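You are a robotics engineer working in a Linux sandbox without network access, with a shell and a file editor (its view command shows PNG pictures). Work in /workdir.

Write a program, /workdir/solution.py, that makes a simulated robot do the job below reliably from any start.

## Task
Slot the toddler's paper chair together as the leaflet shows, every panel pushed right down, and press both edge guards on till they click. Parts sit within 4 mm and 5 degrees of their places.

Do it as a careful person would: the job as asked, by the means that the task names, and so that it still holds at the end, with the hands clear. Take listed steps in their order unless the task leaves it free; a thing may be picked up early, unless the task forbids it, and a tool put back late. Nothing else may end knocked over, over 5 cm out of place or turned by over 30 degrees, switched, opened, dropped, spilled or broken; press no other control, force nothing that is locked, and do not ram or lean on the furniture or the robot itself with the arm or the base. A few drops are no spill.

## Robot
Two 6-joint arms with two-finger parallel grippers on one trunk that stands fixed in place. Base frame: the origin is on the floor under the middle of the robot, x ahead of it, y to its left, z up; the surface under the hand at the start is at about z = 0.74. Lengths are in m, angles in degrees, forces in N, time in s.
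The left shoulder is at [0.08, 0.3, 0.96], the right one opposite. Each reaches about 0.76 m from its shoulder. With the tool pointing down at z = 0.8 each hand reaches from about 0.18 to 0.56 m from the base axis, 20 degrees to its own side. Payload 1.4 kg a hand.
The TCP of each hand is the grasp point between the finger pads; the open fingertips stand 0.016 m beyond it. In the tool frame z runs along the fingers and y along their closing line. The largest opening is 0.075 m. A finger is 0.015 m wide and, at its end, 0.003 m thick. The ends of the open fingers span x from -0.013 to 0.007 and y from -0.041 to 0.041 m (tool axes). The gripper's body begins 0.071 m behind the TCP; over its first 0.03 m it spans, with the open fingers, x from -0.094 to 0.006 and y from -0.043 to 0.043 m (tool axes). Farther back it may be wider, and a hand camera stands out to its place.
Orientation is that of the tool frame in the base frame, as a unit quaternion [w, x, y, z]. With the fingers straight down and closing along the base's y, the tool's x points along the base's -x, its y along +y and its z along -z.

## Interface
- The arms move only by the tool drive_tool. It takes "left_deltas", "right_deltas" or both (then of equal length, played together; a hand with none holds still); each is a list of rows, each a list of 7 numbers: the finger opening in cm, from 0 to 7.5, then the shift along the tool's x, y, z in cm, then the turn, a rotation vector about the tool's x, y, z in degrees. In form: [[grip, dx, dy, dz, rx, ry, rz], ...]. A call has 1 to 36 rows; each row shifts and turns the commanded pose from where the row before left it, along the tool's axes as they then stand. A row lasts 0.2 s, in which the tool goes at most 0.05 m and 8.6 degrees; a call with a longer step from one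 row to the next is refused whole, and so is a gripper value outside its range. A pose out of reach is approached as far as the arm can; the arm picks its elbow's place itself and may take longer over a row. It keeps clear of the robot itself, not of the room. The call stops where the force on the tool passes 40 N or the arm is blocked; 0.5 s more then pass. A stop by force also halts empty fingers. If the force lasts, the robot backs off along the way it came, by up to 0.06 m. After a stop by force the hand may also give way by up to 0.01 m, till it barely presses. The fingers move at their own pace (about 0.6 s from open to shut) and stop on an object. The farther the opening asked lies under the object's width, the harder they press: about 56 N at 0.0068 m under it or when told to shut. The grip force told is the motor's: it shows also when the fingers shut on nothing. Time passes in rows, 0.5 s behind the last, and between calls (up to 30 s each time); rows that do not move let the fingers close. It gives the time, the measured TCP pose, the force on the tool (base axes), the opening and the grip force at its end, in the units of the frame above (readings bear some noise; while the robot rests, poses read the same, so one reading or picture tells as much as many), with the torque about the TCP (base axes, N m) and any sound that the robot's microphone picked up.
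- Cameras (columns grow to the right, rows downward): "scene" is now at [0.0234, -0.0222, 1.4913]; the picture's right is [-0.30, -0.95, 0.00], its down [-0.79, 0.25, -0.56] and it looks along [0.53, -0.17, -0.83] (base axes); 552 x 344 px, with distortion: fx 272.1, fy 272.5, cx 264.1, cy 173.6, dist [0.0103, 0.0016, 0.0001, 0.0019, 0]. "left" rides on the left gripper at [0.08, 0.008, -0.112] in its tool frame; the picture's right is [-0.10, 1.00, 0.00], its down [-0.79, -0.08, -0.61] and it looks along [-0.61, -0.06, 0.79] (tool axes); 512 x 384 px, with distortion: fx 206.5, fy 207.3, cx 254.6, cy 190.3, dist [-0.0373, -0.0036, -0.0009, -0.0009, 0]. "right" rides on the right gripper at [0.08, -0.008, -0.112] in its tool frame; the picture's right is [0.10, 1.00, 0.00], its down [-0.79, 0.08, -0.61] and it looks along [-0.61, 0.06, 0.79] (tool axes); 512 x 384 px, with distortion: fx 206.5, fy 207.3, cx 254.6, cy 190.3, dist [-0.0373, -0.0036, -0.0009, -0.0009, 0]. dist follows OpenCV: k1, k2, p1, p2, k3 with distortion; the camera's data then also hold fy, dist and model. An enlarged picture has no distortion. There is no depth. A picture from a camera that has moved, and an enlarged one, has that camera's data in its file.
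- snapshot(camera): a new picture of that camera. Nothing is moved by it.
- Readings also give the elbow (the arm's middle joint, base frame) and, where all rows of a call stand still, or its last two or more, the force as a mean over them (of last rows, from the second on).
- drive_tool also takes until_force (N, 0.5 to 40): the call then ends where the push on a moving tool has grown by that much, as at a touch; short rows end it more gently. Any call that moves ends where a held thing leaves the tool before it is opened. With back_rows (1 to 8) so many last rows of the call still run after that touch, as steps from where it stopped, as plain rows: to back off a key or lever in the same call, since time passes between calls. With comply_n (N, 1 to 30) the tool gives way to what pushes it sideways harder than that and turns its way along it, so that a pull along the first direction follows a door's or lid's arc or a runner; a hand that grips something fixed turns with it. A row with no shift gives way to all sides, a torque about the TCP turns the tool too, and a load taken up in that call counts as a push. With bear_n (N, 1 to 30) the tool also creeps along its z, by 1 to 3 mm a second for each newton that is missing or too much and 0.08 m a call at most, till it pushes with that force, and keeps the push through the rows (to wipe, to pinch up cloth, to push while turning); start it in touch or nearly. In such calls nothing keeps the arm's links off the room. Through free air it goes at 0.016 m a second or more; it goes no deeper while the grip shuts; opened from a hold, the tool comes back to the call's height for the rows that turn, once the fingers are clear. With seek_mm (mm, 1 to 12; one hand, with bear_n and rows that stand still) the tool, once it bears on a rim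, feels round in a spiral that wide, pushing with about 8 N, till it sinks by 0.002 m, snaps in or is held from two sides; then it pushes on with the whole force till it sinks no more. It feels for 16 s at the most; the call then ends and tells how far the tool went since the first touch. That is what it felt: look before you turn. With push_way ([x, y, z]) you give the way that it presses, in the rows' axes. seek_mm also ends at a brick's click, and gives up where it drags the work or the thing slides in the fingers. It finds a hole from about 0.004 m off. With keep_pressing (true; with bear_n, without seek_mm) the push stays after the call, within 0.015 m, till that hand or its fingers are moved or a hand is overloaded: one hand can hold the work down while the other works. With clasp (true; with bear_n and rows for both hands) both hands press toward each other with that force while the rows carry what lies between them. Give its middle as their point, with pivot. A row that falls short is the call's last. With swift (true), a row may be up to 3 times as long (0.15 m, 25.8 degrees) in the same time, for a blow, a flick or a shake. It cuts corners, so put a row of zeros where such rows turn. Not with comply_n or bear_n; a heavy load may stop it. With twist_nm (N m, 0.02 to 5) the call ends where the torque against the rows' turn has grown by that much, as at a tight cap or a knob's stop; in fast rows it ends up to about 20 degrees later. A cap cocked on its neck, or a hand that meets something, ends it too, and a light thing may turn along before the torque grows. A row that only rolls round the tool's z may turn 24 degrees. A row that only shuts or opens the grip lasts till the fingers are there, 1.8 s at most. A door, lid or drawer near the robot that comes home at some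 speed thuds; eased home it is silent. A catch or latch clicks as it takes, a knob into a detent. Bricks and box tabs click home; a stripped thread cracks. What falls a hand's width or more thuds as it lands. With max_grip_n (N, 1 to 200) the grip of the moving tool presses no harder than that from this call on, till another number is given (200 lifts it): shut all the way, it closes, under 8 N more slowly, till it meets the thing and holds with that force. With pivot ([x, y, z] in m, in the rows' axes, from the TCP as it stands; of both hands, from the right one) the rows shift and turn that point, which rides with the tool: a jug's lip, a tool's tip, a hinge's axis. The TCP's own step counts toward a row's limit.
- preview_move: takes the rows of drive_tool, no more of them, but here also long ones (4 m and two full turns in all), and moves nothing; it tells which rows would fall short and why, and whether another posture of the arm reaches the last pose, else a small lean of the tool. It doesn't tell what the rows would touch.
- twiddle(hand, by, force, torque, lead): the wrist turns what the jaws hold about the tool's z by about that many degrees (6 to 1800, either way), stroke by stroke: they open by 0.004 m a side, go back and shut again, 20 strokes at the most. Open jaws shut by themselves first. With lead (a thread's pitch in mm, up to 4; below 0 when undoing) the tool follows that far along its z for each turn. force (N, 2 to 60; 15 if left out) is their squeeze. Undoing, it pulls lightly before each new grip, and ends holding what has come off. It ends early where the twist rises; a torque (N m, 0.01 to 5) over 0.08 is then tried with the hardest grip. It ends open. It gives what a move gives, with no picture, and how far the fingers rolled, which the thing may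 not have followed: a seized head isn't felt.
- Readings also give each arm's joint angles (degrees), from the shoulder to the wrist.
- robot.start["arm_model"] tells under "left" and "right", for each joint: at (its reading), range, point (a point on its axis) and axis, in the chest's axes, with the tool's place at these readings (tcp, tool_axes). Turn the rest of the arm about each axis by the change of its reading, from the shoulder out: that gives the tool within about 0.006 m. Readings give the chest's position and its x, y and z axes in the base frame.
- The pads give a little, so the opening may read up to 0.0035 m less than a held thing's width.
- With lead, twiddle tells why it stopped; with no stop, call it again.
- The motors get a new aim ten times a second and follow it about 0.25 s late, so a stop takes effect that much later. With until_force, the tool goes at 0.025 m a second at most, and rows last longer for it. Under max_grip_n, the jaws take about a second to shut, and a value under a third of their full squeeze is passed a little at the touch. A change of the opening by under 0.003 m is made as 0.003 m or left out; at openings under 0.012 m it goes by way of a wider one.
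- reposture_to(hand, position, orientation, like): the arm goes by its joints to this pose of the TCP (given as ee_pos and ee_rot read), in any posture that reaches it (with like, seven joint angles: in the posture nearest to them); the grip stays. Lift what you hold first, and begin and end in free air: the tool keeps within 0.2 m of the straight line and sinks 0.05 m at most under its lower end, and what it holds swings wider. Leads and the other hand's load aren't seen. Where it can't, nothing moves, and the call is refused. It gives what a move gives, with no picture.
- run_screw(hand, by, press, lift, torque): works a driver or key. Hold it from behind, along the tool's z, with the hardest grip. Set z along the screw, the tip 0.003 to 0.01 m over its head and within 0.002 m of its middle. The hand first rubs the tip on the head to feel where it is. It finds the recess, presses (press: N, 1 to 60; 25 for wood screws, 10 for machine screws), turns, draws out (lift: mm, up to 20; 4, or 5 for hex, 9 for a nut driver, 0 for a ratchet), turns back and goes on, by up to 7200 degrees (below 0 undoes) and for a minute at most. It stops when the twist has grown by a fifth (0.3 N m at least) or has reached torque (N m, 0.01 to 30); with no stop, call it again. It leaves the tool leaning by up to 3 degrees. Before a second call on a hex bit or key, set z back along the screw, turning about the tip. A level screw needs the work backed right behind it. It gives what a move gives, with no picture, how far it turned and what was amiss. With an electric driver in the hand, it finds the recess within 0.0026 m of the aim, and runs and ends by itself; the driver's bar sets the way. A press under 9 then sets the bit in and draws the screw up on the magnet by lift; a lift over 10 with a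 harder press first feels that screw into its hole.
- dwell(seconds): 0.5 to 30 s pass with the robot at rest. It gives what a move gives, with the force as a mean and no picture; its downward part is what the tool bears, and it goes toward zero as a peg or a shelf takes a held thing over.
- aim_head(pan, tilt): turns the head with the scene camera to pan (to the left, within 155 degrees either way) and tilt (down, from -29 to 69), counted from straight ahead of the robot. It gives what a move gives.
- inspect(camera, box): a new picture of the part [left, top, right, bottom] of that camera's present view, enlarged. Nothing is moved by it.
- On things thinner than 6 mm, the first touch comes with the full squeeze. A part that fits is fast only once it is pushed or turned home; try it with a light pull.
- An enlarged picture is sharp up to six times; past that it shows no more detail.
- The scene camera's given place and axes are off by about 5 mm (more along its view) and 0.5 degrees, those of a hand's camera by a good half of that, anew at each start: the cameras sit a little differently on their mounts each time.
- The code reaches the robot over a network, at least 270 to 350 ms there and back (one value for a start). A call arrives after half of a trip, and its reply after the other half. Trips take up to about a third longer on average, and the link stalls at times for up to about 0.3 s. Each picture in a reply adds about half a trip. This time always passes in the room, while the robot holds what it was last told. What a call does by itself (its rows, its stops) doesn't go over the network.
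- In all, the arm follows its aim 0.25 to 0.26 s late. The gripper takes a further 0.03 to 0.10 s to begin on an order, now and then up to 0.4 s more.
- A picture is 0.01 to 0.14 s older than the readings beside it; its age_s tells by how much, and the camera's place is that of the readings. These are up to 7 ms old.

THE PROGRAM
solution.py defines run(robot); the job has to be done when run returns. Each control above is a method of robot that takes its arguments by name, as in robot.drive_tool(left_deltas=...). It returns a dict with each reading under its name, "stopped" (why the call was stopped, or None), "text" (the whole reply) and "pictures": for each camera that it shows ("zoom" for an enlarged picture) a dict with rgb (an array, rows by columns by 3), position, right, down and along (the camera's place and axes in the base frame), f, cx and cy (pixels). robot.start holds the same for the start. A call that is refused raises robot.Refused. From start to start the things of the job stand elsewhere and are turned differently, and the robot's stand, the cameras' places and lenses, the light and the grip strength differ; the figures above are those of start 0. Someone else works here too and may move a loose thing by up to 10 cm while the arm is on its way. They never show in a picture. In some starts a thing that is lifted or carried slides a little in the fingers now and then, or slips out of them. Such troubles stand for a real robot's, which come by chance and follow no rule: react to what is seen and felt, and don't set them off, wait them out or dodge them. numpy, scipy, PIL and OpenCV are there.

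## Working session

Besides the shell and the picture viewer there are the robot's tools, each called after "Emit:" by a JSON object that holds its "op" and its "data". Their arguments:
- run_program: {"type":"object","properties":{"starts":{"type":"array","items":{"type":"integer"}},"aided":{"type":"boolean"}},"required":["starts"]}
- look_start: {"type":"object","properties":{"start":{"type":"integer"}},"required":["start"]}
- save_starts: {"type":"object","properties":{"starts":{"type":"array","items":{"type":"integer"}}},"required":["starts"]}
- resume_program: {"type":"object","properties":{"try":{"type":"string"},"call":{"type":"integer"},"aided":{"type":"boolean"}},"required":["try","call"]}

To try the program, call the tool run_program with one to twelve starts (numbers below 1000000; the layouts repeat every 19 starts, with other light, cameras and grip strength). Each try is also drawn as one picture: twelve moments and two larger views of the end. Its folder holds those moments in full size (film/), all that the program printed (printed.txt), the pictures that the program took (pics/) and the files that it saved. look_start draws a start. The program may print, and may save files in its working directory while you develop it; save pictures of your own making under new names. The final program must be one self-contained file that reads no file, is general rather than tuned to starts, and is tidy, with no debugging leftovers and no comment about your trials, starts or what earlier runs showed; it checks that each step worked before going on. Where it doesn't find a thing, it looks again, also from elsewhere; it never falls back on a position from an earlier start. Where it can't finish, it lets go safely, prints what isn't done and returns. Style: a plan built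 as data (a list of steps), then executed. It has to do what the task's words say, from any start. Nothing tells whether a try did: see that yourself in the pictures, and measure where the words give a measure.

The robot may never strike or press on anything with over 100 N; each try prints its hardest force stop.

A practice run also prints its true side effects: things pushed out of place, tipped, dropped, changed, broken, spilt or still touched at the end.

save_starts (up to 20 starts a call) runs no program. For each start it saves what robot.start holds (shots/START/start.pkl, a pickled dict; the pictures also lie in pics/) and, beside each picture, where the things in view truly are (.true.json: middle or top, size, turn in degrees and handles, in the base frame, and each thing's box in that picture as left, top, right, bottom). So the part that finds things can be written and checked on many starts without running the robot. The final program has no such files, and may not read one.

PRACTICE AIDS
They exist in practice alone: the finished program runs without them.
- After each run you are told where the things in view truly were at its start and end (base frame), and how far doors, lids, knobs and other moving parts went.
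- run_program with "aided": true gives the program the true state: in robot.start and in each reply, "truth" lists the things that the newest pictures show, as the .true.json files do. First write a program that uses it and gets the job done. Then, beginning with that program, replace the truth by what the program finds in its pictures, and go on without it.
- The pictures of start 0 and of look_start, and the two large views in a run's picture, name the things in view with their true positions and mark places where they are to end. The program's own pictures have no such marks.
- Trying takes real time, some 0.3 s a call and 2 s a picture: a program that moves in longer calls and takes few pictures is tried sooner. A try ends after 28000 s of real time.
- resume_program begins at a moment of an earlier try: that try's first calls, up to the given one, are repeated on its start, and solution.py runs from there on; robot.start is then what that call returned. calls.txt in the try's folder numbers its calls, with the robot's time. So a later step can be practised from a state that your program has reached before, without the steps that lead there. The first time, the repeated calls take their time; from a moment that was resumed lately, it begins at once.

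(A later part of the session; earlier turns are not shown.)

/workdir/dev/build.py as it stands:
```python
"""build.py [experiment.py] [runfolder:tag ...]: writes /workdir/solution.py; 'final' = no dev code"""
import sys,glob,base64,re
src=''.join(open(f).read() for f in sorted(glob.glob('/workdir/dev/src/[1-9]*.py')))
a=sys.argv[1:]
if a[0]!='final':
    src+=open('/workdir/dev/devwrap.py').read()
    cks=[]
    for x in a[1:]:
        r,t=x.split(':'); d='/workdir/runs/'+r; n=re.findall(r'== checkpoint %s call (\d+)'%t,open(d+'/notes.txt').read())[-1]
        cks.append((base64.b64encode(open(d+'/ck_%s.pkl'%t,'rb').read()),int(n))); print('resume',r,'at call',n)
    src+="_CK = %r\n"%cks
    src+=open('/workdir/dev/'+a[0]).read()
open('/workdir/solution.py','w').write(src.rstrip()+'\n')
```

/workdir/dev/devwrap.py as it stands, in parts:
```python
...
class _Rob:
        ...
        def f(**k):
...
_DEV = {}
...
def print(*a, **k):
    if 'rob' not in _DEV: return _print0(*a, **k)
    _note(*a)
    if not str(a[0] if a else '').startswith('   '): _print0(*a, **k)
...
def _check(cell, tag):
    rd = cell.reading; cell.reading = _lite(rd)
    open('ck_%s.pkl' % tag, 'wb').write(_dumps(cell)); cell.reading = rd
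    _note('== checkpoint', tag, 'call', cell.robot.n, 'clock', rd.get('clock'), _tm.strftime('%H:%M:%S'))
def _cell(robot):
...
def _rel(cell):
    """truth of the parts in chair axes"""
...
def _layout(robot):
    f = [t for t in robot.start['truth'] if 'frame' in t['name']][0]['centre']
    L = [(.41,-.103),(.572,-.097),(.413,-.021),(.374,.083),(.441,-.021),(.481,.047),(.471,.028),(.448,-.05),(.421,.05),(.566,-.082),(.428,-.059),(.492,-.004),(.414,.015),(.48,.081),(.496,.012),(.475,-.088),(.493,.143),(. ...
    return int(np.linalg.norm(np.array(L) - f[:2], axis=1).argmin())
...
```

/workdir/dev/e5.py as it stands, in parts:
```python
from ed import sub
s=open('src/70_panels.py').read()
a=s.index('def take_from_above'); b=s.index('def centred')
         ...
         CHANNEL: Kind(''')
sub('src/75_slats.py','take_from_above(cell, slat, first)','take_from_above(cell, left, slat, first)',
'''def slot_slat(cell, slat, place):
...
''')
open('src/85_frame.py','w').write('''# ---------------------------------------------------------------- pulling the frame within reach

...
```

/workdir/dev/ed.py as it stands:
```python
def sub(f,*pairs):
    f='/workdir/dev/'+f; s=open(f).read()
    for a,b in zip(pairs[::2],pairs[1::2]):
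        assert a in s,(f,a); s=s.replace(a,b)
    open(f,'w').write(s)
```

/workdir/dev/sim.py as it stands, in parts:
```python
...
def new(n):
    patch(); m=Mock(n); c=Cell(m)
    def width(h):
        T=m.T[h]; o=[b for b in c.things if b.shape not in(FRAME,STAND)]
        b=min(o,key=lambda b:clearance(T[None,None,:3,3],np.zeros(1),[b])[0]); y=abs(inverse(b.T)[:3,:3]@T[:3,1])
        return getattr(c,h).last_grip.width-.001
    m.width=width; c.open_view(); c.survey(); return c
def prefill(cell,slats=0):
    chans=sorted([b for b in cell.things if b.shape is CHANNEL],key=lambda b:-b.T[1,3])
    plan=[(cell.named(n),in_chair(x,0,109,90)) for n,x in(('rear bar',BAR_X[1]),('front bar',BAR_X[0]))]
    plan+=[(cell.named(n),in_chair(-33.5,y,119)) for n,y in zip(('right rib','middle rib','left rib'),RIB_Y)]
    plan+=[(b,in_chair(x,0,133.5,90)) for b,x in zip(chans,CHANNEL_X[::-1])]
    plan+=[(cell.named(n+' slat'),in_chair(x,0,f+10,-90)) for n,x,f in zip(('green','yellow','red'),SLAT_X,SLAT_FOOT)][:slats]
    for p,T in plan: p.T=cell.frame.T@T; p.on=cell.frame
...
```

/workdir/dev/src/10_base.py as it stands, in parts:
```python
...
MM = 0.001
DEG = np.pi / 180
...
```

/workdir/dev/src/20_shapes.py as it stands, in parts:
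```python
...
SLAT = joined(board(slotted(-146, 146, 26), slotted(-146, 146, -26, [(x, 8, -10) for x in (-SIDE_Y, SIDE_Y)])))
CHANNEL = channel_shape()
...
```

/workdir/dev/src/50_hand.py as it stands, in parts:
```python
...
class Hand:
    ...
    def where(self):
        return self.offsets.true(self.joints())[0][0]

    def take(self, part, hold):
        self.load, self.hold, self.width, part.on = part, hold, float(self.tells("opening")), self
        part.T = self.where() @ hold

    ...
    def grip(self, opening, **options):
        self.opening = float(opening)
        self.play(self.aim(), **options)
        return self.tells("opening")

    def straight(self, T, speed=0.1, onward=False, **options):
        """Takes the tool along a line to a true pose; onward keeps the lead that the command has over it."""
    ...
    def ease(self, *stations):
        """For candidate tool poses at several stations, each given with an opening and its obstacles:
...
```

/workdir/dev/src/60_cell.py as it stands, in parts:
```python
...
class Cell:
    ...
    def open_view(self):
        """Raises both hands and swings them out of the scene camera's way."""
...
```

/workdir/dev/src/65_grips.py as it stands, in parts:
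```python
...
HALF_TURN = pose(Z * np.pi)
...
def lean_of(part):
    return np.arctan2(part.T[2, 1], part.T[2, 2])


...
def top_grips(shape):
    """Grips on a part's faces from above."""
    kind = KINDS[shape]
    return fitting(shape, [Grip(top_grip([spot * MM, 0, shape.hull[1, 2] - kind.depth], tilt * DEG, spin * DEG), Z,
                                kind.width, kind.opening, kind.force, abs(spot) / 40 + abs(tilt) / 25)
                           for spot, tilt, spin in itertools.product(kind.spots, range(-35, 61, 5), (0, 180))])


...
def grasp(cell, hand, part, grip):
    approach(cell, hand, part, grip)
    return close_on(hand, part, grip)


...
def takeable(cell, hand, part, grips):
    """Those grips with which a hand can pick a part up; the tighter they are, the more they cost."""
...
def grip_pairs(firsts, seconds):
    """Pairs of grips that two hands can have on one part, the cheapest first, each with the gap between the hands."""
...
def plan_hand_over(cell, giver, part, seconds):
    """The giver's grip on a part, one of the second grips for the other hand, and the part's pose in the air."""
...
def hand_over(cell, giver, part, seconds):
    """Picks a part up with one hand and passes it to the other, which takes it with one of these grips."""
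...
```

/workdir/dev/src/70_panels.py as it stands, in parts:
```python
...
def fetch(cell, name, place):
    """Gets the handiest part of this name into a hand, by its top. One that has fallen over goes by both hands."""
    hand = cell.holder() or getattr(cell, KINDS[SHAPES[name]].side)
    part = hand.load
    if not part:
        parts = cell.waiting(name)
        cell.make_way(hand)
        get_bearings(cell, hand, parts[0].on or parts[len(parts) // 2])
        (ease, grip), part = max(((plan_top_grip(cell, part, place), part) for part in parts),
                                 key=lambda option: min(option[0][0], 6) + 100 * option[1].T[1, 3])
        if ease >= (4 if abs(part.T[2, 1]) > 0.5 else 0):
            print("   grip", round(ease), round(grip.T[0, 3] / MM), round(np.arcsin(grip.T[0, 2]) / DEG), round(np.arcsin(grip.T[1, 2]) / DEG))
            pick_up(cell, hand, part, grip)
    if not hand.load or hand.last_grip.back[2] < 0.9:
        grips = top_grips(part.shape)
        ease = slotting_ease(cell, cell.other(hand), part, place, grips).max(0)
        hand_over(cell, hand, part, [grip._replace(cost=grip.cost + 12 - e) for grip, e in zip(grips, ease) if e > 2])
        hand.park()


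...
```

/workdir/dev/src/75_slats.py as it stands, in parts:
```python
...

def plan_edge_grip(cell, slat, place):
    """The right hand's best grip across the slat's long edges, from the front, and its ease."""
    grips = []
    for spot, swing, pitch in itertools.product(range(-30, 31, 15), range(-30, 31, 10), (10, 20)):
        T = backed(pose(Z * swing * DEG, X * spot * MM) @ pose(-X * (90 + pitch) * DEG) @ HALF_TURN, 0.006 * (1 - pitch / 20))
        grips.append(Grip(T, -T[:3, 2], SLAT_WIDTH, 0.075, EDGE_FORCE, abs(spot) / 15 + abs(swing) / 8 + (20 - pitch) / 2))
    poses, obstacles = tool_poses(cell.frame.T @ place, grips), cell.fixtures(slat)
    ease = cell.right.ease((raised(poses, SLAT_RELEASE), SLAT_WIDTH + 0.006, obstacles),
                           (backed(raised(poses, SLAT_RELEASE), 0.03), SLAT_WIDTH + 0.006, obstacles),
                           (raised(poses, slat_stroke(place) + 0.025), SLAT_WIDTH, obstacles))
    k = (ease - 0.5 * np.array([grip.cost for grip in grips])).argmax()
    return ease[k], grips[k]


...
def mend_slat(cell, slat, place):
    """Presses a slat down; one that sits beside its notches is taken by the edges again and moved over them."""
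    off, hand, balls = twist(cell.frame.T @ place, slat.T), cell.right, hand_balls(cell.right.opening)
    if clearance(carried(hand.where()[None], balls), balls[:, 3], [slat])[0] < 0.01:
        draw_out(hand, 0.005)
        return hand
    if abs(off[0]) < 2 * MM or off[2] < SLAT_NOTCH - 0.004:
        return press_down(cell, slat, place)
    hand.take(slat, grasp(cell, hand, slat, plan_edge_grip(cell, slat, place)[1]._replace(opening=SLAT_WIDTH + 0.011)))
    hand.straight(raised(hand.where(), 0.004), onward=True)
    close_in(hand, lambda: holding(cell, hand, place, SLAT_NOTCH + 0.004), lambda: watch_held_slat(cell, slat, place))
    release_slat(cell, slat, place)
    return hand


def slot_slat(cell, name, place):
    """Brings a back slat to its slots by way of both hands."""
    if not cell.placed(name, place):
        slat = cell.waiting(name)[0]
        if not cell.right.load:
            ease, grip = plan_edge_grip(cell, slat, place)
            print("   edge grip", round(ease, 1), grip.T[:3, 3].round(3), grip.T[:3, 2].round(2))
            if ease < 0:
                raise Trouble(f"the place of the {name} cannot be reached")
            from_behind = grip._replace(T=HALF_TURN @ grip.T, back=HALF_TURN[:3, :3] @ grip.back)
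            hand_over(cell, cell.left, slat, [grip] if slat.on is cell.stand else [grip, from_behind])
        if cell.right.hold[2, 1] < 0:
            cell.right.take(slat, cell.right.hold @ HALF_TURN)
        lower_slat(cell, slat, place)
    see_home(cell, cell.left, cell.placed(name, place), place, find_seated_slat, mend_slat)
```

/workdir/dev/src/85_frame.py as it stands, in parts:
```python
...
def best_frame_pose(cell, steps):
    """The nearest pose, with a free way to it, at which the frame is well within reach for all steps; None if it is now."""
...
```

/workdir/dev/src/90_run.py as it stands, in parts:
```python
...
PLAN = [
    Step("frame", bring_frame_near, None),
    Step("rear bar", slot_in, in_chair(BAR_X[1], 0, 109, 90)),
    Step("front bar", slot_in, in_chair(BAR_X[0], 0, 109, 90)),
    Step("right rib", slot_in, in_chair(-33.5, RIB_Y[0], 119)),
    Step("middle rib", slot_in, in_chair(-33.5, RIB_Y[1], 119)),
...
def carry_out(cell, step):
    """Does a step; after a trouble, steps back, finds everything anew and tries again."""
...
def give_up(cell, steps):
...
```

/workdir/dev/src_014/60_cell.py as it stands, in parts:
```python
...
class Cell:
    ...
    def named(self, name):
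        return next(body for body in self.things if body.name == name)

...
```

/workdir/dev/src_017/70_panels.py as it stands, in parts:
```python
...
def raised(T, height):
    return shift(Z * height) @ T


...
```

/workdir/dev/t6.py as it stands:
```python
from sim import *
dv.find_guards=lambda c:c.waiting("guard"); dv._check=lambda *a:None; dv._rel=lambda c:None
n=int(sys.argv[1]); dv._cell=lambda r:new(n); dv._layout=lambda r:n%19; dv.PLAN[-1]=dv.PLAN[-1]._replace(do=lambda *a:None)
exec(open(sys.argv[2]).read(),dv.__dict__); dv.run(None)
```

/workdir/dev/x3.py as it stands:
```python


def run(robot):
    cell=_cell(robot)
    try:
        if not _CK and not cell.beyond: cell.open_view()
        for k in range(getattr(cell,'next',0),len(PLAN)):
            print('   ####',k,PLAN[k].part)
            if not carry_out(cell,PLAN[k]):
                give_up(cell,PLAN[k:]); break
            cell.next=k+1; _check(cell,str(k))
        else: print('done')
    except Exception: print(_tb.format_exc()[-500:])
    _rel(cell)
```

```bash
cd /workdir/dev; python3 - <<'E'
from ed import sub
sub('src/70_panels.py','''        if ease >= (4 if abs(part.T[2, 1]) > 0.5 else 0):
''','''        if ease >= (0 if part.on or part.shape is CHANNEL and abs(lean_of(part)) < 30 * DEG else 4):
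''')
E
cat > x4.py <<'E'
_DROPS = {2: [('green slat', 1, .06)], 4: [('channel', 3, .08), ('yellow slat', 1, .08)], 6: [('middle rib', 1, .07)], 8: [('front bar', 1, .06), ('red slat', 1, .07)]}
_count = collections.Counter(); _pick0 = pick_up
def pick_up(cell, hand, part, grip):
    _count[part.name] += 1
    for name, nth, h in _DROPS.get(_DEV.get('layout'), ()):
        if name == part.name and nth == _count[name]:
            hand.take(part, grasp(cell, hand, part, grip)); hand.straight(raised(hand.where(), h), 0.15)
            print('test drop of', name)
            hand.grip(grip.width + .008); hand.opening = 0.0; hand.straight(raised(hand.where(), .1 - h + .01), 0.15); hand.grip(0)
    return _pick0(cell, hand, part, grip)
def run(robot):
    cell=_cell(robot); _DEV['layout']=_layout(robot); failed=[]
    try:
        if not _CK and not cell.beyond: cell.open_view()
        for k in range(getattr(cell,'next',0),len(PLAN)):
            print('   ####',k,PLAN[k].part)
            if failed and (k==len(PLAN)-1 or 'rib' in PLAN[k].part and 'bar' in failed[0]): continue
            if not carry_out(cell,PLAN[k]):
                give_up(cell,PLAN[k:k+1]); failed.append(PLAN[k].part); _rel(cell)
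                if len(failed)>2: break
            cell.next=k+1; _check(cell,str(k))
        else: print('done')
    except Exception: print(_tb.format_exc()[-500:])
    _rel(cell)
E
(for n in 2 4; do timeout 280 python3 t6.py $n x3.py > /tmp/m$n.txt 2>&1; done & for n in 6 8; do timeout 280 python3 t6.py $n x3.py > /tmp/m$n.txt 2>&1; done; wait); for n in 2 4 6 8; do echo == $n; grep -v 'lowered\|watch\|seated\|drawn\|####\|press' /tmp/m$n.txt | cut -c1-130 | tr '\n' ';' | tr -s ' '; echo; done
```

```text
== 2
 frame 10.0 False; grip 11 -44 25 0; grip 12 -16 15 0; grip 9 -25 35 0; grip 12 -25 20 0; grip 12 -25 10 0; grip 12 0 20 0; grip 12 0 15 0; grip 12 0 25 0; grip 12 0 35 0; edge grip 12.0 [0. 0. 0.] [ 0. 0.94 -0.34]; meeting 0 -45 [ 0.34 -0.06 1. ] first [-90. 0. 12.] [ 0.5 0. -0.87] 3.4 second [0. 0. 0.] [ 0. 0.94 -0.34] 32; edge grip 12.0 [0. 0. 0.] [ 0. 0.94 -0.34]; meeting 0 -60 [ 0.34 -0.06 1. ] first [-75. 0. 12.] [ 0.64 0. -0.77] 3.5 second [0. 0. 0.] [ 0. 0.94 -0.34] 37; edge grip 12.0 [0. 0. 0.] [ 0. 0.94 -0.34]; meeting 0 -45 [ 0.34 -0.06 1. ] first [-75. 0. 12.] [ 0.64 0. -0.77] 3.5 second [0. 0. 0.] [ 0. 0.94 -0.34] 37; move left 0.036 [ 0. 0.94 -0.34] [-0.115 -0.09 0.168] -140 [0. 0. 1.]; move right 0.013 [-0.77 0. -0.64] [ 0.132 -0.12 0.34 ] 180 [0. 0. 1.]; move left 0.013 [-0.34 0. -0.94] [-0.115 0.09 0.168] -140 [0. 0. 1.]; move left 0.013 [ 0.77 0. -0.64] [0.132 0.12 0.34 ] 0 [0. 0. 1.];done;
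== 4
 frame 8.8 [ 0. 0. 0. 0. 0. 12.]; dragged [0. 0. 0. 0. 0. 0.]; frame 10.0 False; grip 9 -44 35 0; grip 12 -16 15 0; grip 9 -25 35 0; grip 12 -25 20 0; grip 12 -25 15 0; grip 12 0 10 0; grip 12 0 15 0; grip 12 0 25 0; grip 8 -30 35 0; edge grip 12.0 [0. 0. 0.] [ 0. 0.94 -0.34]; meeting 0 -45 [0.38 0. 1. ] first [-45. 0. 12.] [ 0.71 0. -0.71] 8.5 second [0. 0. 0.] [ 0. 0.94 -0.34] 14; edge grip 12.0 [0. 0. 0.] [ 0. 0.94 -0.34]; meeting 0 -60 [0.38 0. 1. ] first [-60. 0. 12.] [ 0.64 0. -0.77] 5.7 second [0. 0. 0.] [ 0. 0.94 -0.34] 23; edge grip 12.0 [0. 0. 0.] [ 0. 0.94 -0.34]; meeting 0 -45 [0.38 0. 1. ] first [-45. 0. 12.] [ 0.71 0. -0.71] 4.2 second [0. 0. 0.] [ 0. 0.94 -0.34] 14; move left 0.036 [ 0. 1. -0.] [-0.115 -0.03 0.168] -100 [0. 0. 1.]; move right 0.013 [-0.87 0. -0.5 ] [ 0.131 -0.12 0.34 ] 180 [0. 0. 1.]; move left 0.013 [-0.34 0. -0.94] [-0.115 -0.09 0.168] 180 [0. 0. 1.]; move left 0.013 [-0.87 0. -0.5 ] [0.131 0.12 0.34 ] 180 [0. 0. 1.];done;
== 6
 frame 8.8 [-45. -15. 0. 0. 0. 0.]; dragged [0. 0. 0. 0. 0. 0.]; frame 10.0 False; grip 11 -44 30 0; grip 12 -16 15 0; grip 11 -25 25 0; grip 12 -25 15 0; grip 12 -25 10 0; grip 7 120 30 10; grip 12 0 20 0; grip 12 0 25 0; grip 11 -30 35 0; edge grip 12.0 [0.015 0. 0. ] [ 0. 0.94 -0.34]; meeting 0 -30 [0.38 0. 1. ] first [-90. 0. 12.] [ 0.42 0. -0.91] 3.2 second [15. 0. 0.] [ 0. 0.94 -0.34] 37; edge grip 12.0 [0. 0. 0.] [ 0. 0.94 -0.34]; meeting 0 -60 [0.38 0. 1. ] first [-75. 0. 12.] [ 0.64 0. -0.77] 3.5 second [0. 0. 0.] [ 0. 0.94 -0.34] 37; edge grip 12.0 [0. 0. 0.] [ 0. 0.94 -0.34]; meeting 0 -60 [0.38 0. 1. ] first [-75. 0. 12.] [ 0.64 0. -0.77] 3.5 second [0. 0. 0.] [ 0. 0.94 -0.34] 37; move left 0.013 [-0.34 0. -0.94] [-0.115 -0.09 0.168] 60 [0. 0. 1.]; move right 0.013 [ 0.87 0. -0.5 ] [ 0.131 -0.12 0.34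 ] 0 [0. 0. 1.]; move left 0.013 [-0.34 0. -0.94] [-0.115 0.09 0.168] 40 [0. 0. 1.]; move left 0.013 [ 0.77 0. -0.64] [0.131 0.12 0.34 ] 0 [0. 0. 1.];done;
== 8
 frame 10.0 False; grip 10 -16 30 0; grip 12 -16 10 0; grip 12 -25 20 0; grip 12 -25 10 0; grip 12 -25 5 0; grip 8 0 20 0; grip 12 0 20 0; grip 12 0 35 0; grip 10 -30 40 0; edge grip 12.0 [0. 0. 0.] [-0.16 0.93 -0.34]; meeting -45 -30 [ 0.3 -0.06 1. ] first [-120. 0. 12.] [ 0.09 0. -1. ] 3.2 second [0. 0. 0.] [-0.16 0.93 -0.34] 27; edge grip 12.0 [0. 0. 0.] [-0.16 0.93 -0.34]; meeting -45 -30 [ 0.3 -0.06 1. ] first [-120. 0. 12.] [ 0.09 0. -1. ] 3.2 second [0. 0. 0.] [-0.16 0.93 -0.34] 27; edge grip 11.7 [0. 0. 0.] [ 0. 0.94 -0.34]; meeting 0 -60 [0.38 0.06 1. ] first [-75. 0. 12.] [ 0.64 0. -0.77] 4.8 second [0. 0. 0.] [ 0. 0.94 -0.34] 37; move left 0.013 [-0.34 0. -0.94] [-0.115 -0.09 0.168] 40 [0. 0. 1.]; move right 0.013 [ 0.87 0. -0.5 ] [ 0.132 -0.12 0.34 ] 0 [0. 0. 1.]; move left 0.013 [-0.34 0. -0.94] [-0.115 -0.09 0.168] -160 [0. 0. 1.]; move left 0.013 [-0.77 0. -0.64] [0.131 0.12 0.34 ] 180 [0. 0. 1.];done;
```

```bash
cd /workdir/dev; grep -n "def plan_hand_over" -A48 src_017/75_slats.py | cut -c1-170; grep -h "hand over\|meeting" ../runs/01[67]*/notes.txt | cut -c1-120 | head -30
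```

```text
34:def plan_hand_over(cell, slat, second):
35-    """The left hand's grip on a slat, and a pose in the air at which the right hand can take it with its own grip."""
36-    obstacles, (grips, costs) = cell.fixtures(slat), top_grips(SLAT)
37-    taking = cell.left.ease((slat.T @ grips, KINDS[SLAT].opening, obstacles), (raised(slat.T @ grips, 0.1), 0.006, []))
38-    if cell.left.load:
39-        grips, costs, taking = inverse(cell.left.hold)[None], np.zeros(1), np.full(1, 12.0)
40-    balls, taker = hand_balls(KINDS[SLAT].opening), [Body("hand", shape, backed(second, gap))
41-                                                    for shape in (hand_shape(0.075), CAMERA_BOOM) for gap in (0, 0.06)]
42-    taking = np.minimum(taking, clearance(carried(grips, balls), balls[:, 3], taker) / MM - 25)
43-    usable = taking > min(8, taking.max() - 2)
44-    grips, costs = grips[usable], costs[usable]
45-    places = np.array([pose(Z * yaw * DEG, [x, y, z]) for x, y, z, yaw in itertools.product(
46-        np.arange(0.3, 0.55, 0.04), np.arange(-0.12, 0.2, 0.06), (1.0, 1.06, 1.12), range(-90, 1, 15))])
47-    receiving = np.minimum(clearance(carried(places, SLAT.balls), SLAT.balls[:, 3], obstacles) / MM - 20, cell.right.ease(
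48-        (places @ second, 0.075, obstacles), (backed(places @ second, 0.06), 0.075, obstacles)))
49-    places, receiving = places[receiving > 5], receiving[receiving > 5]
50-    giving = np.minimum(*(cell.left.offsets.reading(raised(places[:, None] @ grips, up).reshape(-1, 4, 4))[1] for up in (0, 0.04)))
51-    merit = np.minimum(giving.reshape(len(places), -1), receiving[:, None]) - 0.5 * costs
52-    merit -= 15 * np.linalg.norm(places[:, :3, 3] - apply(cell.frame.T, [-0.06, 0, 0.28]), axis=1)[:, None]
53-    for p, g in zip(*np.unravel_index(np.argsort(-merit.ravel())[:400], merit.shape)):
54-        T = (places[p] @ grips[g])[None]
55-        giver = cell.left.bodies(cell.left.offsets.reading(T)[0][0])
56-        q = cell.right.offsets.reading(places[p] @ second)[0]
57-        if cell.right.room(q, giver, hand_balls(0.075))[0] > 0.025 and cell.left.ease((T, 0.026, obstacles))[0] > 8:
58-            return grips[g], places[p]
59-    raise Trouble(f"no place is found for handing the {slat.name} over")
60-
61-
62-def grasp_by_edges(cell, slat, grip, opening):
63-    """Closes the right hand across a slat's long edges, and returns the slat's pose in the tool."""
64-    hand = cell.right
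65-    hand.travel(backed(slat.T @ grip, 0.06), opening)
66-    close_in(hand, lambda: backed(slat.T @ grip, 0.04),
67-             lambda: look(cell, hand, slat.corners(), [(slat, spread(2, 0.8))]), 4 * MM)
68-    reach_for(hand, slat, slat.T @ grip)
69-    hold = close_on(hand, slat, SLAT_WIDTH, 30)
70-    return shift(-Y * hold[1, 3]) @ hold
71-
72-
73-def hand_over(cell, slat, second):
74-    """Takes a slat out of the stand by its faces and passes it to the right hand."""
75-    left, right = cell.hands
76-    cell.make_way(left)
77-    get_bearings(cell, left, cell.stand)
78-    first, meeting = plan_hand_over(cell, slat, second)
79-    if not left.load:
80-        take_from_above(cell, left, slat, first)
81-    left.travel(meeting @ inverse(left.hold))
82-    cell.observe(left, slat.corners())
```

```bash
cd /workdir/dev; cat > t38.py <<'E'
from sim import *
import io,contextlib
for n in map(int,sys.argv[1:]):
    cell=new(n); g=None
    with contextlib.redirect_stdout(io.StringIO()): g=best_frame_pose(cell,[s for s in PLAN if s.place is not None])
    if g is not None: cell.frame.T=g
    prefill(cell)
    for k in (10,11,12):
        p=cell.named(PLAN[k].part); second=plan_edge_grip(cell,p,PLAN[k].place)[1]
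        firsts=takeable(cell,cell.left,p,top_grips(SLAT)); pairs=grip_pairs(firsts,[second])
        if k==10: print(n,len(firsts),[(round(f.T[0,3]/MM),round(np.arcsin(f.T[0,2])/DEG),int(f.T[1,1]>0),round(f.cost),round(gap/MM)) for f,_,gap in pairs[:14]])
        t=time.time()
        try: plan_hand_over(cell,cell.left,p,[second])
        except Trouble as e: print(e)
        p.T=cell.frame.T@PLAN[k].place; p.on=cell.frame
E
(python3 t38.py 4 > /tmp/a.txt & python3 t38.py 8 > /tmp/b.txt; wait); cat /tmp/a.txt /tmp/b.txt
```

```text
4 136 [(-120, 5, 1, 3, 20), (-120, 0, 1, 3, 14), (-120, 10, 1, 15, 27), (-45, 45, 1, 8, 14), (-105, 10, 1, 8, 14), (-60, 35, 1, 11, 17), (-45, 50, 1, 13, 15)]
   meeting 0 -45 [0.38 0.   1.  ] first [-45.   0.  12.] [ 0.71  0.   -0.71] 8.5 second [0. 0. 0.] [ 0.    0.94 -0.34] 14
   meeting 0 -60 [0.38 0.   1.  ] first [-60.   0.  12.] [ 0.64  0.   -0.77] 5.7 second [0. 0. 0.] [ 0.    0.94 -0.34] 23
   meeting 0 -45 [0.38 0.   1.  ] first [-45.   0.  12.] [ 0.71  0.   -0.71] 4.2 second [0. 0. 0.] [ 0.    0.94 -0.34] 14
8 129 [(-120, 5, 1, 3, 27), (-120, 0, 1, 3, 21), (-120, -5, 1, 3, 13), (-120, 10, 1, 15, 34), (-105, 10, 1, 14, 20)]
   meeting -45 -30 [ 0.3  -0.06  1.  ] first [-120.    0.   12.] [ 0.09  0.   -1.  ] 3.2 second [0. 0. 0.] [-0.16  0.93 -0.34] 27
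   meeting -45 -30 [ 0.3  -0.06  1.  ] first [-120.    0.   12.] [ 0.09  0.   -1.  ] 3.2 second [0. 0. 0.] [-0.16  0.93 -0.34] 27
   meeting 0 -60 [0.38 0.06 1.  ] first [-75.   0.  12.] [ 0.64  0.   -0.77] 4.8 second [0. 0. 0.] [ 0.    0.94 -0.34] 37
```

```bash
cd /workdir/dev; python3 - <<'E'
from ed import sub
sub('src/75_slats.py','''def plan_edge_grip(cell, slat, place):
    """The right hand's best grip across the slat's long edges, from the front, and its ease."""
''','''def plan_edge_grips(cell, slat, place):
    """How easily the right hand gets a slat to its place, and its best grips for that, across the long edges."""
''','''    k = (ease - 0.5 * np.array([grip.cost for grip in grips])).argmax()
    return ease[k], grips[k]
''','''    costs = np.array([grip.cost for grip in grips]) + 2 * (12 - ease)
    order = np.argsort(costs)
    return ease[order[0]], [grips[k]._replace(cost=costs[k]) for k in order[:8] if costs[k] < costs.min() + 5]
''','''plan_edge_grip(cell, slat, place)[1]._replace(''','''plan_edge_grips(cell, slat, place)[1][0]._replace(''',
'''            ease, grip = plan_edge_grip(cell, slat, place)
            print("   edge grip", round(ease, 1), grip.T[:3, 3].round(3), grip.T[:3, 2].round(2))
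''','''            ease, grips = plan_edge_grips(cell, slat, place)
            print("   edge grip", round(ease, 1))
''','''            from_behind = grip._replace(T=HALF_TURN @ grip.T, back=HALF_TURN[:3, :3] @ grip.back)
            hand_over(cell, cell.left, slat, [grip] if slat.on is cell.stand else [grip, from_behind])
''','''            if slat.on is not cell.stand:
                grips += [grip._replace(T=HALF_TURN @ grip.T, back=HALF_TURN[:3, :3] @ grip.back) for grip in grips]
            hand_over(cell, cell.left, slat, grips)
''')
sub('src/85_frame.py','plan_edge_grip(','plan_edge_grips(')
sub('src/65_grips.py','(1.0, 1.06, 1.12)','(0.97, 1.0, 1.06, 1.12)')
sub('t38.py','second=plan_edge_grip(cell,p,PLAN[k].place)[1]','second=plan_edge_grips(cell,p,PLAN[k].place)[1]','grip_pairs(firsts,[second])','grip_pairs(firsts,second)','p,[second])','p,second)',"        if k==10: print(n,","        if 0: print(n,","    prefill(cell)\n","    prefill(cell); print(n)\n")
E
(python3 t38.py 4 2 6 11 12 > /tmp/a.txt & python3 t38.py 8 17 18 10 0 > /tmp/b.txt; wait); cat /tmp/a.txt /tmp/b.txt
```

```text
4
   meeting 0 -60 [0.38 0.   1.  ] first [-60.   0.  12.] [ 0.5   0.   -0.87] 2.7 second [30.  0.  0.] [ 0.    0.94 -0.34] 32
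   meeting 0 -60 [0.38 0.   1.  ] first [-45.   0.  12.] [ 0.64  0.   -0.77] 2.7 second [30.  0.  0.] [ 0.    0.94 -0.34] 37
   meeting 0 -45 [0.38 0.   1.  ] first [-45.   0.  12.] [ 0.64  0.   -0.77] 2.7 second [30.  0.  0.] [ 0.    0.94 -0.34] 37
2
   meeting 0 -45 [ 0.34 -0.06  1.  ] first [-90.   0.  12.] [ 0.5   0.   -0.87] 3.4 second [0. 0. 0.] [ 0.    0.94 -0.34] 32
   meeting 0 -30 [ 0.34 -0.06  1.  ] first [-75.   0.  12.] [ 0.64  0.   -0.77] 3.5 second [0. 0. 0.] [ 0.    0.94 -0.34] 37
   meeting 0 -45 [ 0.34 -0.06  1.  ] first [-75.   0.  12.] [ 0.64  0.   -0.77] 3.5 second [0. 0. 0.] [ 0.    0.94 -0.34] 37
6
   meeting 0 -45 [0.34 0.   0.97] first [-105.    0.   12.] [ 0.26  0.   -0.97] 3.2 second [15.  0.  0.] [ 0.    0.94 -0.34] 36
   meeting 0 -60 [0.38 0.   1.  ] first [-75.   0.  12.] [ 0.64  0.   -0.77] 3.5 second [0. 0. 0.] [ 0.    0.94 -0.34] 37
   meeting 0 -60 [0.38 0.   1.  ] first [-75.   0.  12.] [ 0.64  0.   -0.77] 3.5 second [0. 0. 0.] [ 0.    0.94 -0.34] 37
11
   meeting 0 -45 [0.34 0.   0.97] first [-120.    0.   12.] [ 0.26  0.   -0.97] 3.6 second [0. 0. 0.] [ 0.    0.94 -0.34] 36
   meeting 0 -45 [0.38 0.   1.  ] first [-75.   0.  12.] [ 0.64  0.   -0.77] 3.5 second [0. 0. 0.] [ 0.    0.94 -0.34] 37
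   meeting 0 -45 [0.38 0.   1.  ] first [-75.   0.  12.] [ 0.64  0.   -0.77] 3.5 second [0. 0. 0.] [ 0.    0.94 -0.34] 37
12
   meeting 0 -15 [0.34 0.   1.  ] first [-45.   0.  12.] [ 0.57  0.   -0.82] 2.5 second [30.  0.  0.] [-0.16  0.93 -0.34] 35
   meeting 0 -45 [0.34 0.   1.  ] first [-45.   0.  12.] [ 0.57  0.   -0.82] 2.5 second [30.  0.  0.] [-0.16  0.93 -0.34] 35
   meeting 0 -60 [0.34 0.   1.  ] first [-45.   0.  12.] [ 0.64  0.   -0.77] 2.7 second [30.  0.  0.] [ 0.    0.94 -0.34] 37
8
   meeting 0 -45 [0.38 0.06 1.  ] first [-45.   0.  12.] [ 0.5   0.   -0.87] 2.3 second [30.  0.  0.] [-0.16  0.93 -0.34] 26
   meeting 0 -60 [0.38 0.06 1.  ] first [-45.   0.  12.] [ 0.57  0.   -0.82] 5.0 second [30.  0.  0.] [-0.16  0.93 -0.34] 35
   meeting 0 -60 [0.38 0.06 1.  ] first [-60.   0.  12.] [ 0.64  0.   -0.77] 3.1 second [15.  0.  0.] [ 0.    0.94 -0.34] 37
17
   meeting 0 -45 [0.34 0.   1.  ] first [-45.   0.  12.] [ 0.57  0.   -0.82] 2.5 second [30.  0.  0.] [ 0.    0.94 -0.34] 29
   meeting 0 -45 [0.34 0.   1.  ] first [-45.   0.  12.] [ 0.5   0.   -0.87] 2.3 second [30.  0.  0.] [ 0.    0.94 -0.34] 21
   meeting 0 -45 [0.34 0.   1.  ] first [-75.   0.  12.] [ 0.64  0.   -0.77] 3.5 second [0. 0. 0.] [ 0.    0.94 -0.34] 37
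18
   meeting 0 -45 [0.34 0.   1.  ] first [-75.   0.  12.] [ 0.57  0.   -0.82] 3.3 second [0. 0. 0.] [-0.16  0.93 -0.34] 35
   meeting 0 -45 [0.34 0.   1.  ] first [-75.   0.  12.] [ 0.57  0.   -0.82] 3.3 second [0. 0. 0.] [-0.16  0.93 -0.34] 35
   meeting 0 -60 [0.34 0.   1.  ] first [-75.   0.  12.] [ 0.64  0.   -0.77] 3.5 second [0. 0. 0.] [ 0.    0.94 -0.34] 37
10
   meeting 0 -45 [0.3  0.   0.97] first [-90.   0.  12.] [ 0.26  0.   -0.97] 2.8 second [30.  0.  0.] [ 0.    0.94 -0.34] 36
   meeting 0 -60 [ 0.34 -0.06  1.  ] first [-45.   0.  12.] [ 0.64  0.   -0.77] 2.7 second [30.  0.  0.] [ 0.    0.94 -0.34] 37
   meeting 0 -45 [ 0.34 -0.06  1.  ] first [-60.   0.  12.] [ 0.64  0.   -0.77] 3.1 second [15.  0.  0.] [ 0.    0.94 -0.34] 37
0
   meeting 0 -15 [ 0.34 -0.06  1.  ] first [-75.   0.  12.] [ 0.57  0.   -0.82] 3.3 second [15.  0.  0.] [ 0.    0.94 -0.34] 40
   meeting 0 -45 [ 0.34 -0.06  1.  ] first [-60.   0.  12.] [ 0.64  0.   -0.77] 3.1 second [15.  0.  0.] [ 0.    0.94 -0.34] 37
   meeting 0 -60 [ 0.34 -0.06  1.  ] first [-75.   0.  12.] [ 0.64  0.   -0.77] 3.5 second [0. 0. 0.] [ 0.    0.94 -0.34] 37
```

```bash
cd /workdir/dev; python3 build.py x4.py && cp -r src src_018
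nohup sh -c 'sleep 150; ps aux --sort=-%cpu | head -8 | cut -c1-200 > /tmp/ps.txt; for n in 0 1 3 5 7 9 10 11 12 13 14 15 16 17 18; do nice -n 19 python3 t6.py $n x3.py > /tmp/m$n.txt 2>&1; done; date > /tmp/mdone.txt' > /dev/null 2>&1 &
```

```text
(no output)
```

Emit:
{"op": "run_program", "data": {"starts": [97,99,101,103], "aided": true}}

```text
start 97: the program ran to its end; ended at 1532 s after 1034 calls; force stops 1, the hardest at 42 N; side effects: tc slat1 on the floor; picture: runs/018_start97/film.png
truly, at the start (base frame, m): toddler chair frame middle [0.413, -0.021, 0.912], turned -81.0 degrees; slotted cross bar middle [0.389, 0.244, 0.794], turned -10.0 degrees; slotted cross bar middle [0.384, 0.21, 0.794], turned -10.0 degrees; seat rib middle [0.446, 0.337, 0.784], turned -10.0 degrees; seat rib middle [0.441, 0.304, 0.784], turned -10.0 degrees; seat rib middle [0.435, 0.27, 0.784], turned -10.0 degrees; back slat middle [0.419, 0.411, 0.775], turned -10.0 degrees; back slat middle [0.413, 0.377, 0.775], turned -10.0 degrees; back slat middle [0.425, 0.444, 0.775], turned -10.0 degrees; seat channel middle [0.4, -0.22, 0.775], turned -1.0 degrees; seat channel middle [0.399, -0.292, 0.775], turned -1.0 degrees; seat channel middle [0.398, -0.364, 0.775], turned -1.0 degrees; seat channel middle [0.398, -0.453, 0.775], turned 177.0 degrees; edge guard middle [0.288, 0.361, 0.757], turned -100.0 degrees; edge guard middle [0.271, 0.298, 0.755], turned -99.0 degrees; panel stand middle [0.404, 0.327, 0.752], turned -100.0 degrees
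truly, at the end (base frame, m): toddler chair frame middle [0.436, -0.027, 0.912], turned -84.0 degrees; seat rib middle [0.397, 0.028, 0.859], turned 6.0 degrees; seat rib middle [0.402, -0.031, 0.859], turned 6.0 degrees; seat rib middle [0.408, -0.091, 0.859], turned 6.0 degrees; back slat middle [0.459, 0.219, 0.768], turned -5.0 degrees; back slat middle [0.562, -0.015, 1.044], turned -84.0 degrees; seat channel middle [0.328, -0.039, 0.874], turned 96.0 degrees; seat channel middle [0.377, -0.034, 0.874], turned 96.0 degrees; seat channel middle [0.427, -0.029, 0.874], turned 96.0 degrees; seat channel middle [0.477, -0.024, 0.874], turned -84.0 degrees; edge guard middle [0.554, 0.106, 1.081], turned -84.0 degrees; edge guard middle [0.579, -0.133, 1.081], turned 96.0 degrees
channel: the channel does not go into its slots
test drop of green slat
green slat: the green slat slipped out of the left hand
green slat: the left hand did not close on the green slat
green slat: no way is found to pass the green slat from hand to hand
green slat: the green slat slipped out of the left hand
green slat: no way is found to pass the green slat from hand to hand
Not done: green slat
TRUE in place 8 worst 1.6 ; off: ['k slat [ 81 235  28] -14 90', ' guard [-95 338  15] -19 90']
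yellow slat: the yellow slat slipped out of the right hand
yellow slat: no way is found to pass the yellow slat from hand to hand
yellow slat: no way is found to pass the yellow slat from hand to hand
yellow slat: the yellow slat is not found
yellow slat: no way is found to pass the yellow slat from hand to hand
Not done: yellow slat
TRUE in place 8 worst 1.6 ; off: ['k slat [ 81 235  28] -13 90', 'k slat [-294 -548  293] 17 16', ' guard [-95 337  15] -13 90']
guard: the guard does not click
guard: the left hand does not come to rest in its place
done
TRUE in place 10 worst 1.6 ; off: ['k slat [ 49 242  28] -11 90']

start 99: the program ran to its end; ended at 1147 s after 728 calls; force stops 0; side effects: none; picture: runs/018_start99/film.png
truly, at the start (base frame, m): toddler chair frame middle [0.441, -0.021, 0.912], turned -97.0 degrees; slotted cross bar middle [0.418, 0.231, 0.794], turned 10.0 degrees; slotted cross bar middle [0.424, 0.197, 0.794], turned 10.0 degrees; seat rib middle [0.44, 0.338, 0.784], turned 10.0 degrees; seat rib middle [0.446, 0.304, 0.784], turned 10.0 degrees; seat rib middle [0.452, 0.271, 0.784], turned 10.0 degrees; back slat middle [0.389, 0.398, 0.775], turned 10.0 degrees; back slat middle [0.395, 0.365, 0.775], turned 10.0 degrees; back slat middle [0.383, 0.431, 0.775], turned 10.0 degrees; seat channel middle [0.416, -0.232, 0.775], turned -9.0 degrees; seat channel middle [0.405, -0.303, 0.775], turned -9.0 degrees; seat channel middle [0.343, -0.363, 0.775], turned -8.0 degrees; seat channel middle [0.396, -0.486, 0.771], turned 172.0 degrees; edge guard middle [0.283, 0.306, 0.757], turned -80.0 degrees; edge guard middle [0.28, 0.255, 0.755], turned 122.0 degrees; panel stand middle [0.403, 0.314, 0.752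], turned -80.0 degrees
truly, at the end (base frame, m): toddler chair frame middle [0.426, -0.061, 0.915], turned -92.0 degrees; slotted cross bar middle [0.317, -0.054, 0.852], turned -92.0 degrees; slotted cross bar middle [0.449, 0.103, 0.743], turned 2.0 degrees; seat rib middle [0.44, 0.338, 0.784], turned 10.0 degrees; seat rib middle [0.446, 0.304, 0.784], turned 10.0 degrees; seat rib middle [0.452, 0.271, 0.784], turned 10.0 degrees; back slat middle [0.509, -0.064, 0.939], turned -92.0 degrees; back slat middle [0.531, -0.068, 0.993], turned -92.0 degrees; back slat middle [0.553, -0.069, 1.047], turned -92.0 degrees; seat channel middle [0.318, -0.054, 0.877], turned 88.0 degrees; seat channel middle [0.367, -0.056, 0.877], turned 88.0 degrees; seat channel middle [0.417, -0.058, 0.877], turned 88.0 degrees; seat channel middle [0.468, -0.061, 0.877], turned -92.0 degrees; edge guard middle [0.283, 0.306, 0.757], turned -80.0 degrees; edge guard middle [0.28, 0.255, 0.755], turned 93.0 degrees; seat board middle [0.398, -0.349, 0.744], turned -97.0 degrees
rear bar: the rear bar slipped out of the left hand
rear bar: no way is found to pass the rear bar from hand to hand
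rear bar: no way is found to pass the rear bar from hand to hand
rear bar: no way is found to pass the rear bar from hand to hand
rear bar: no way is found to pass the rear bar from hand to hand
Not done: rear bar
TRUE in place 0 worst 0.0 ; off: ['ss bar [  3 146  41] 0 27', ' guard [-162  328   15] 27 90']
channel: the frame is not where it was
test drop of channel
channel: the channel slipped out of the right hand
test drop of yellow slat
yellow slat: the yellow slat slipped out of the left hand
guard: no way is found to bring a guard to its post
guard: no way is found to bring a guard to its post
guard: no way is found to bring a guard to its post
guard: no way is found to bring a guard to its post
guard: no way is found to bring a guard to its post
Not done: guard
TRUE in place 1 worst 3.0 ; off: ['ss bar [-109    3  112] 0 1', 'ss bar [ 17 165   3] 4 90', 'k slat [105  -3 253] 0 1', 'k slat [127  -4 307] 0 1', 'hannel [-108    3  137] 0 1', 'hannel [-59   3 137] 0 1', 'hannel [ -9   3 137] 0 1', 'hannel [ 42   1 137] 0 1', ' guard [-157  311   15] 5 90']
guard: no way is found to bring a guard to its post
guard: no way is found to bring a guard to its post
guard: no way is found to bring a guard to its post
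guard: no way is found to bring a guard to its post
guard: no way is found to bring a guard to its post
Not done: guard
TRUE in place 1 worst 3.0 ; off: ['ss bar [-109    3  112] 0 1', 'ss bar [ 17 165   3] 4 90', 'k slat [105  -3 253] 0 1', 'k slat [127  -4 307] 0 1', 'hannel [-108    3  137] 0 1', 'hannel [-59   3 137] 0 1', 'hannel [ -9   3 137] 0 1', 'hannel [ 42   1 137] 0 1', ' guard [-157  311   15] 5 90']
TRUE in place 1 worst 3.0 ; off: ['ss bar [-109    3  112] 0 1', 'ss bar [ 17 165   3] 4 90', 'k slat [105  -3 253] 0 1', 'k slat [127  -4 307] 0 1', 'hannel [-108    3  137] 0 1', 'hannel [-59   3 137] 0 1', 'hannel [ -9   3 137] 0 1', 'hannel [ 42   1 137] 0 1', ' guard [-157  311   15] 5 90']

start 101: the program ran to its end; ended at 1357 s after 940 calls; force stops 0; side effects: none; picture: runs/018_start101/film.png
truly, at the start (base frame, m): toddler chair frame middle [0.471, 0.028, 0.912], turned -87.0 degrees; slotted cross bar middle [0.447, 0.246, 0.794], turned 5.0 degrees; slotted cross bar middle [0.45, 0.212, 0.794], turned 5.0 degrees; seat rib middle [0.477, 0.351, 0.784], turned 5.0 degrees; seat rib middle [0.481, 0.317, 0.784], turned 5.0 degrees; seat rib middle [0.484, 0.283, 0.784], turned 5.0 degrees; back slat middle [0.431, 0.415, 0.775], turned 5.0 degrees; back slat middle [0.435, 0.381, 0.775], turned 5.0 degrees; back slat middle [0.428, 0.449, 0.775], turned 5.0 degrees; seat channel middle [0.41, -0.177, 0.771], turned 176.0 degrees; seat channel middle [0.456, -0.295, 0.775], turned -4.0 degrees; seat channel middle [0.451, -0.367, 0.775], turned -4.0 degrees; seat channel middle [0.446, -0.439, 0.775], turned -4.0 degrees; edge guard middle [0.319, 0.333, 0.757], turned -85.0 degrees; edge guard middle [0.323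, 0.285, 0.757], turned -85.0 degrees; panel stand middle [0.439, 0.331, 0.752], turned -85.0 degrees
truly, at the end (base frame, m): toddler chair frame middle [0.424, 0.027, 0.912], turned -87.0 degrees; seat rib middle [0.388, 0.085, 0.859], turned 3.0 degrees; seat rib middle [0.391, 0.025, 0.859], turned 3.0 degrees; seat rib middle [0.528, 0.235, 0.8], turned 6.0 degrees; back slat middle [0.508, 0.03, 0.936], turned -87.0 degrees; back slat middle [0.53, 0.031, 0.99], turned -87.0 degrees; back slat middle [0.552, 0.033, 1.044], turned -87.0 degrees; seat channel middle [0.317, 0.022, 0.874], turned -87.0 degrees; seat channel middle [0.366, 0.023, 0.874], turned 93.0 degrees; seat channel middle [0.415, 0.026, 0.874], turned 93.0 degrees; seat channel middle [0.466, 0.029, 0.874], turned 93.0 degrees; edge guard middle [0.549, 0.154, 1.081], turned 93.0 degrees; edge guard middle [0.562, -0.086, 1.081], turned 93.0 degrees; panel stand middle [0.439, 0.329, 0.752], turned -85.0 degrees
right rib: the right rib slipped out of the left hand
right rib: the right rib is not found
right rib: the right rib is not found
right rib: the right rib is not found
right rib: the right rib is not found
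Not done: right rib
TRUE in place 2 worst 1.6 ; off: []
test drop of middle rib
middle rib: the middle rib slipped out of the left hand
channel: the channel slipped out of the right hand
done
TRUE in place 11 worst 1.7 ; off: []

start 103: the program ran to its end; ended at 1622 s after 945 calls; force stops 0; side effects: none; picture: runs/018_start103/film.png
truly, at the start (base frame, m): toddler chair frame middle [0.421, 0.05, 0.912], turned -86.0 degrees; slotted cross bar middle [0.384, 0.282, 0.794], turned 2.0 degrees; slotted cross bar middle [0.385, 0.248, 0.794], turned 2.0 degrees; seat rib middle [0.419, 0.386, 0.784], turned 2.0 degrees; seat rib middle [0.421, 0.352, 0.784], turned 2.0 degrees; seat rib middle [0.422, 0.318, 0.784], turned 2.0 degrees; back slat middle [0.376, 0.452, 0.775], turned 2.0 degrees; back slat middle [0.378, 0.418, 0.775], turned 2.0 degrees; back slat middle [0.375, 0.486, 0.775], turned 2.0 degrees; seat channel middle [0.391, -0.141, 0.775], turned 3.0 degrees; seat channel middle [0.395, -0.213, 0.775], turned 3.0 degrees; seat channel middle [0.399, -0.285, 0.775], turned 3.0 degrees; seat channel middle [0.403, -0.357, 0.775], turned 3.0 degrees; edge guard middle [0.26, 0.375, 0.757], turned -88.0 degrees; edge guard middle [0.262, 0.327, 0.757], turned -88.0 degrees; seat board middle [0.397, -0.249, 0.744], turned -87.0 degrees
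truly, at the end (base frame, m): toddler chair frame middle [0.422, 0.05, 0.912], turned -86.0 degrees; seat rib middle [0.384, 0.108, 0.859], turned 4.0 degrees; seat rib middle [0.388, 0.048, 0.859], turned 4.0 degrees; seat rib middle [0.393, -0.012, 0.859], turned 4.0 degrees; back slat middle [0.504, 0.058, 0.936], turned -86.0 degrees; back slat middle [0.526, 0.057, 0.99], turned -86.0 degrees; back slat middle [0.55, 0.055, 1.06], turned -86.0 degrees; seat channel middle [0.313, 0.042, 0.874], turned 94.0 degrees; seat channel middle [0.364, 0.046, 0.874], turned 95.0 degrees; seat channel middle [0.414, 0.05, 0.874], turned 95.0 degrees; seat channel middle [0.463, 0.054, 0.874], turned 95.0 degrees; edge guard middle [0.27, -0.324, 0.755], turned 177.0 degrees; edge guard middle [0.256, -0.17, 0.767], turned 6.0 degrees; panel stand middle [0.38, 0.367, 0.752], turned -88.0 degrees; orange t-shirt middle [0.521, 0.768, 0.776], its own corners (two of the hem, then the upper outer ends) [[0.525, 0.689, 0.745], [0.517, 0.761, 0.745], [0.619, 0.817, 0.745], [0.444, 0.713, 0.745]], the middle of its top edge [0.543, 0.852, 0.749], 20% lying open; garment tub middle [0.53, 0.765, 0.782], turned 0.0 degrees
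test drop of front bar
front bar: the front bar slipped out of the left hand
test drop of red slat
red slat: the red slat slipped out of the left hand
guard: the frame is not where it was
guard: the guard is not seen over its post
guard: the guard is not seen over its post
guard: the guard is not where it was
guard: the guard is not seen over its post
Not done: guard
TRUE in place 10 worst 2.5 ; off: ['k slat [128  -4 320] 0 0', ' guard [-179 -209   27] 1 90']
guard: the guard is not seen over its post
guard: the guard is not seen over its post
guard: the left hand does not come to rest in its place
guard: the guard is not seen over its post
guard: the guard is not seen over its post
Not done: guard
TRUE in place 9 worst 2.5 ; off: ['k slat [128  -4 320] 0 0', ' guard [-178 -362   15] -7 90', ' guard [-181 -208   27] 2 90']
done
TRUE in place 9 worst 2.5 ; off: ['k slat [128  -4 320] 0 0', ' guard [-178 -362   15] -7 90', ' guard [-181 -208   27] 2 90']
```

```bash
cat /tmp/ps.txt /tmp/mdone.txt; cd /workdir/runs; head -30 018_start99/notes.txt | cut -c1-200
```

```text
USER       PID %CPU %MEM    VSZ   RSS TTY      STAT START   TIME COMMAND
agent     8687 16.6  0.1   7112  4236 ?        R    18:05   0:00 ps aux --sort=-%cpu
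root         1  0.3  0.4  72160 18136 ?        S<Ll 06:06   2:09 /process_api --firecracker-init --addr 0.0.0.0:2024 --max-ws-buffer-size 32768 --block-local-connections --log-vsock-port 5002 --contro
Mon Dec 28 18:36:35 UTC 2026
   #### 0 frame
   channel [ 0.416 -0.227  0.774] 0.94/158 0.75/40
   channel [ 0.342 -0.358  0.774] 0.87/163 0.82/40
   channel [ 0.404 -0.298  0.774] 0.94/160 0.78/40
   channel [ 0.394 -0.478  0.774] 0.84/165 0.60/40
   frame 9.0 [ 0.  0.  0.  0. -0. 12.]
obs 12 l hand -1.6 8.9 7.1 -1.3 0.7 7.6 | hold  | all 0.87/489 0.88/874 part 0.00/0 0.00/0 | fr -0.8 -0.0
obs 15 l hand 0.6 -0.2 -0.0 0.3 -0.1 0.5 | hold  | all 0.84/746 0.86/1584 part 0.85/346 0.80/546 | fr -0.2 0.1 
obs 18 l hand -0.4 0.2 -0.1 0.0 -0.1 0.0 | hold  | all 0.84/703 0.86/1524 part 0.84/321 0.81/529 | fr 0.2 0.0 0
obs 24 l hand -0.3 0.6 -0.0 -0.1 0.0 -0.1 | hold  | all 0.83/549 0.87/1386 part 0.83/234 0.79/494 | fr 0.1 0.0 -
   channel [ 0.415 -0.227  0.774] 0.91/158 0.75/40
   channel [ 0.404 -0.298  0.774] 0.94/160 0.78/40
   channel [ 0.342 -0.359  0.774] 0.90/155 0.82/40
   channel [ 0.394 -0.478  0.774] 0.82/165 0.57/40
   dragged [-2. -1.  0.  0. -0. -1.]
   frame 10.0 False
== checkpoint 0 call 37 clock 54.5 18:08:41
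   #### 1 rear bar
   grip 9 -44 35 0
obs 40 l hand -0.9 1.2 0.6 0.4 -0.1 0.4 | hold  | all 0.77/956 0.82/514 part 0.82/97 0.85/68 | fr 0.6 -0.0 
obs 45 l hand 0.4 0.1 0.4 0.0 -0.1 0.1 | hold  | all 0.75/824 0.84/367 part 0.66/83 0.89/38 | fr -0.1 -0.0
obs 52 l hand 0.3 0.4 -0.4 -0.0 0.1 -0.0 | hold 0.5 1.4 -0.3 0.2 0.3 -0.0 | all 0.77/884 0.82/444 part 0.81/59 0.96/24 | fr 0.4 -0.0 
call 53 drive_tool ['heard: thud', 'stopped in row 5 (left hand): the held thing left the tool; the commanded pose is now the measured one']
rear bar: the rear bar slipped out of the left hand
   channel [ 0.415 -0.227  0.774] 0.92/158 0.78/40
   channel [ 0.404 -0.298  0.774] 0.93/160 0.72/40
   channel [ 0.341 -0.358  0.775] 0.94/155 0.88/40
   channel [ 0.393 -0.478  0.775] 0.84/165 0.62/40
   fallen rear bar 48 0.93 [0.424 0.136 0.788] 5 [-0.04  0.7   0.72]
obs 69 r hand 4.9 -7.0 4.6 2.5 2.9 -2.3 | hold  | all 0.84/510 0.83/1529 part 0.00/0 0.00/0 | fr 0.1 0.1 0
```

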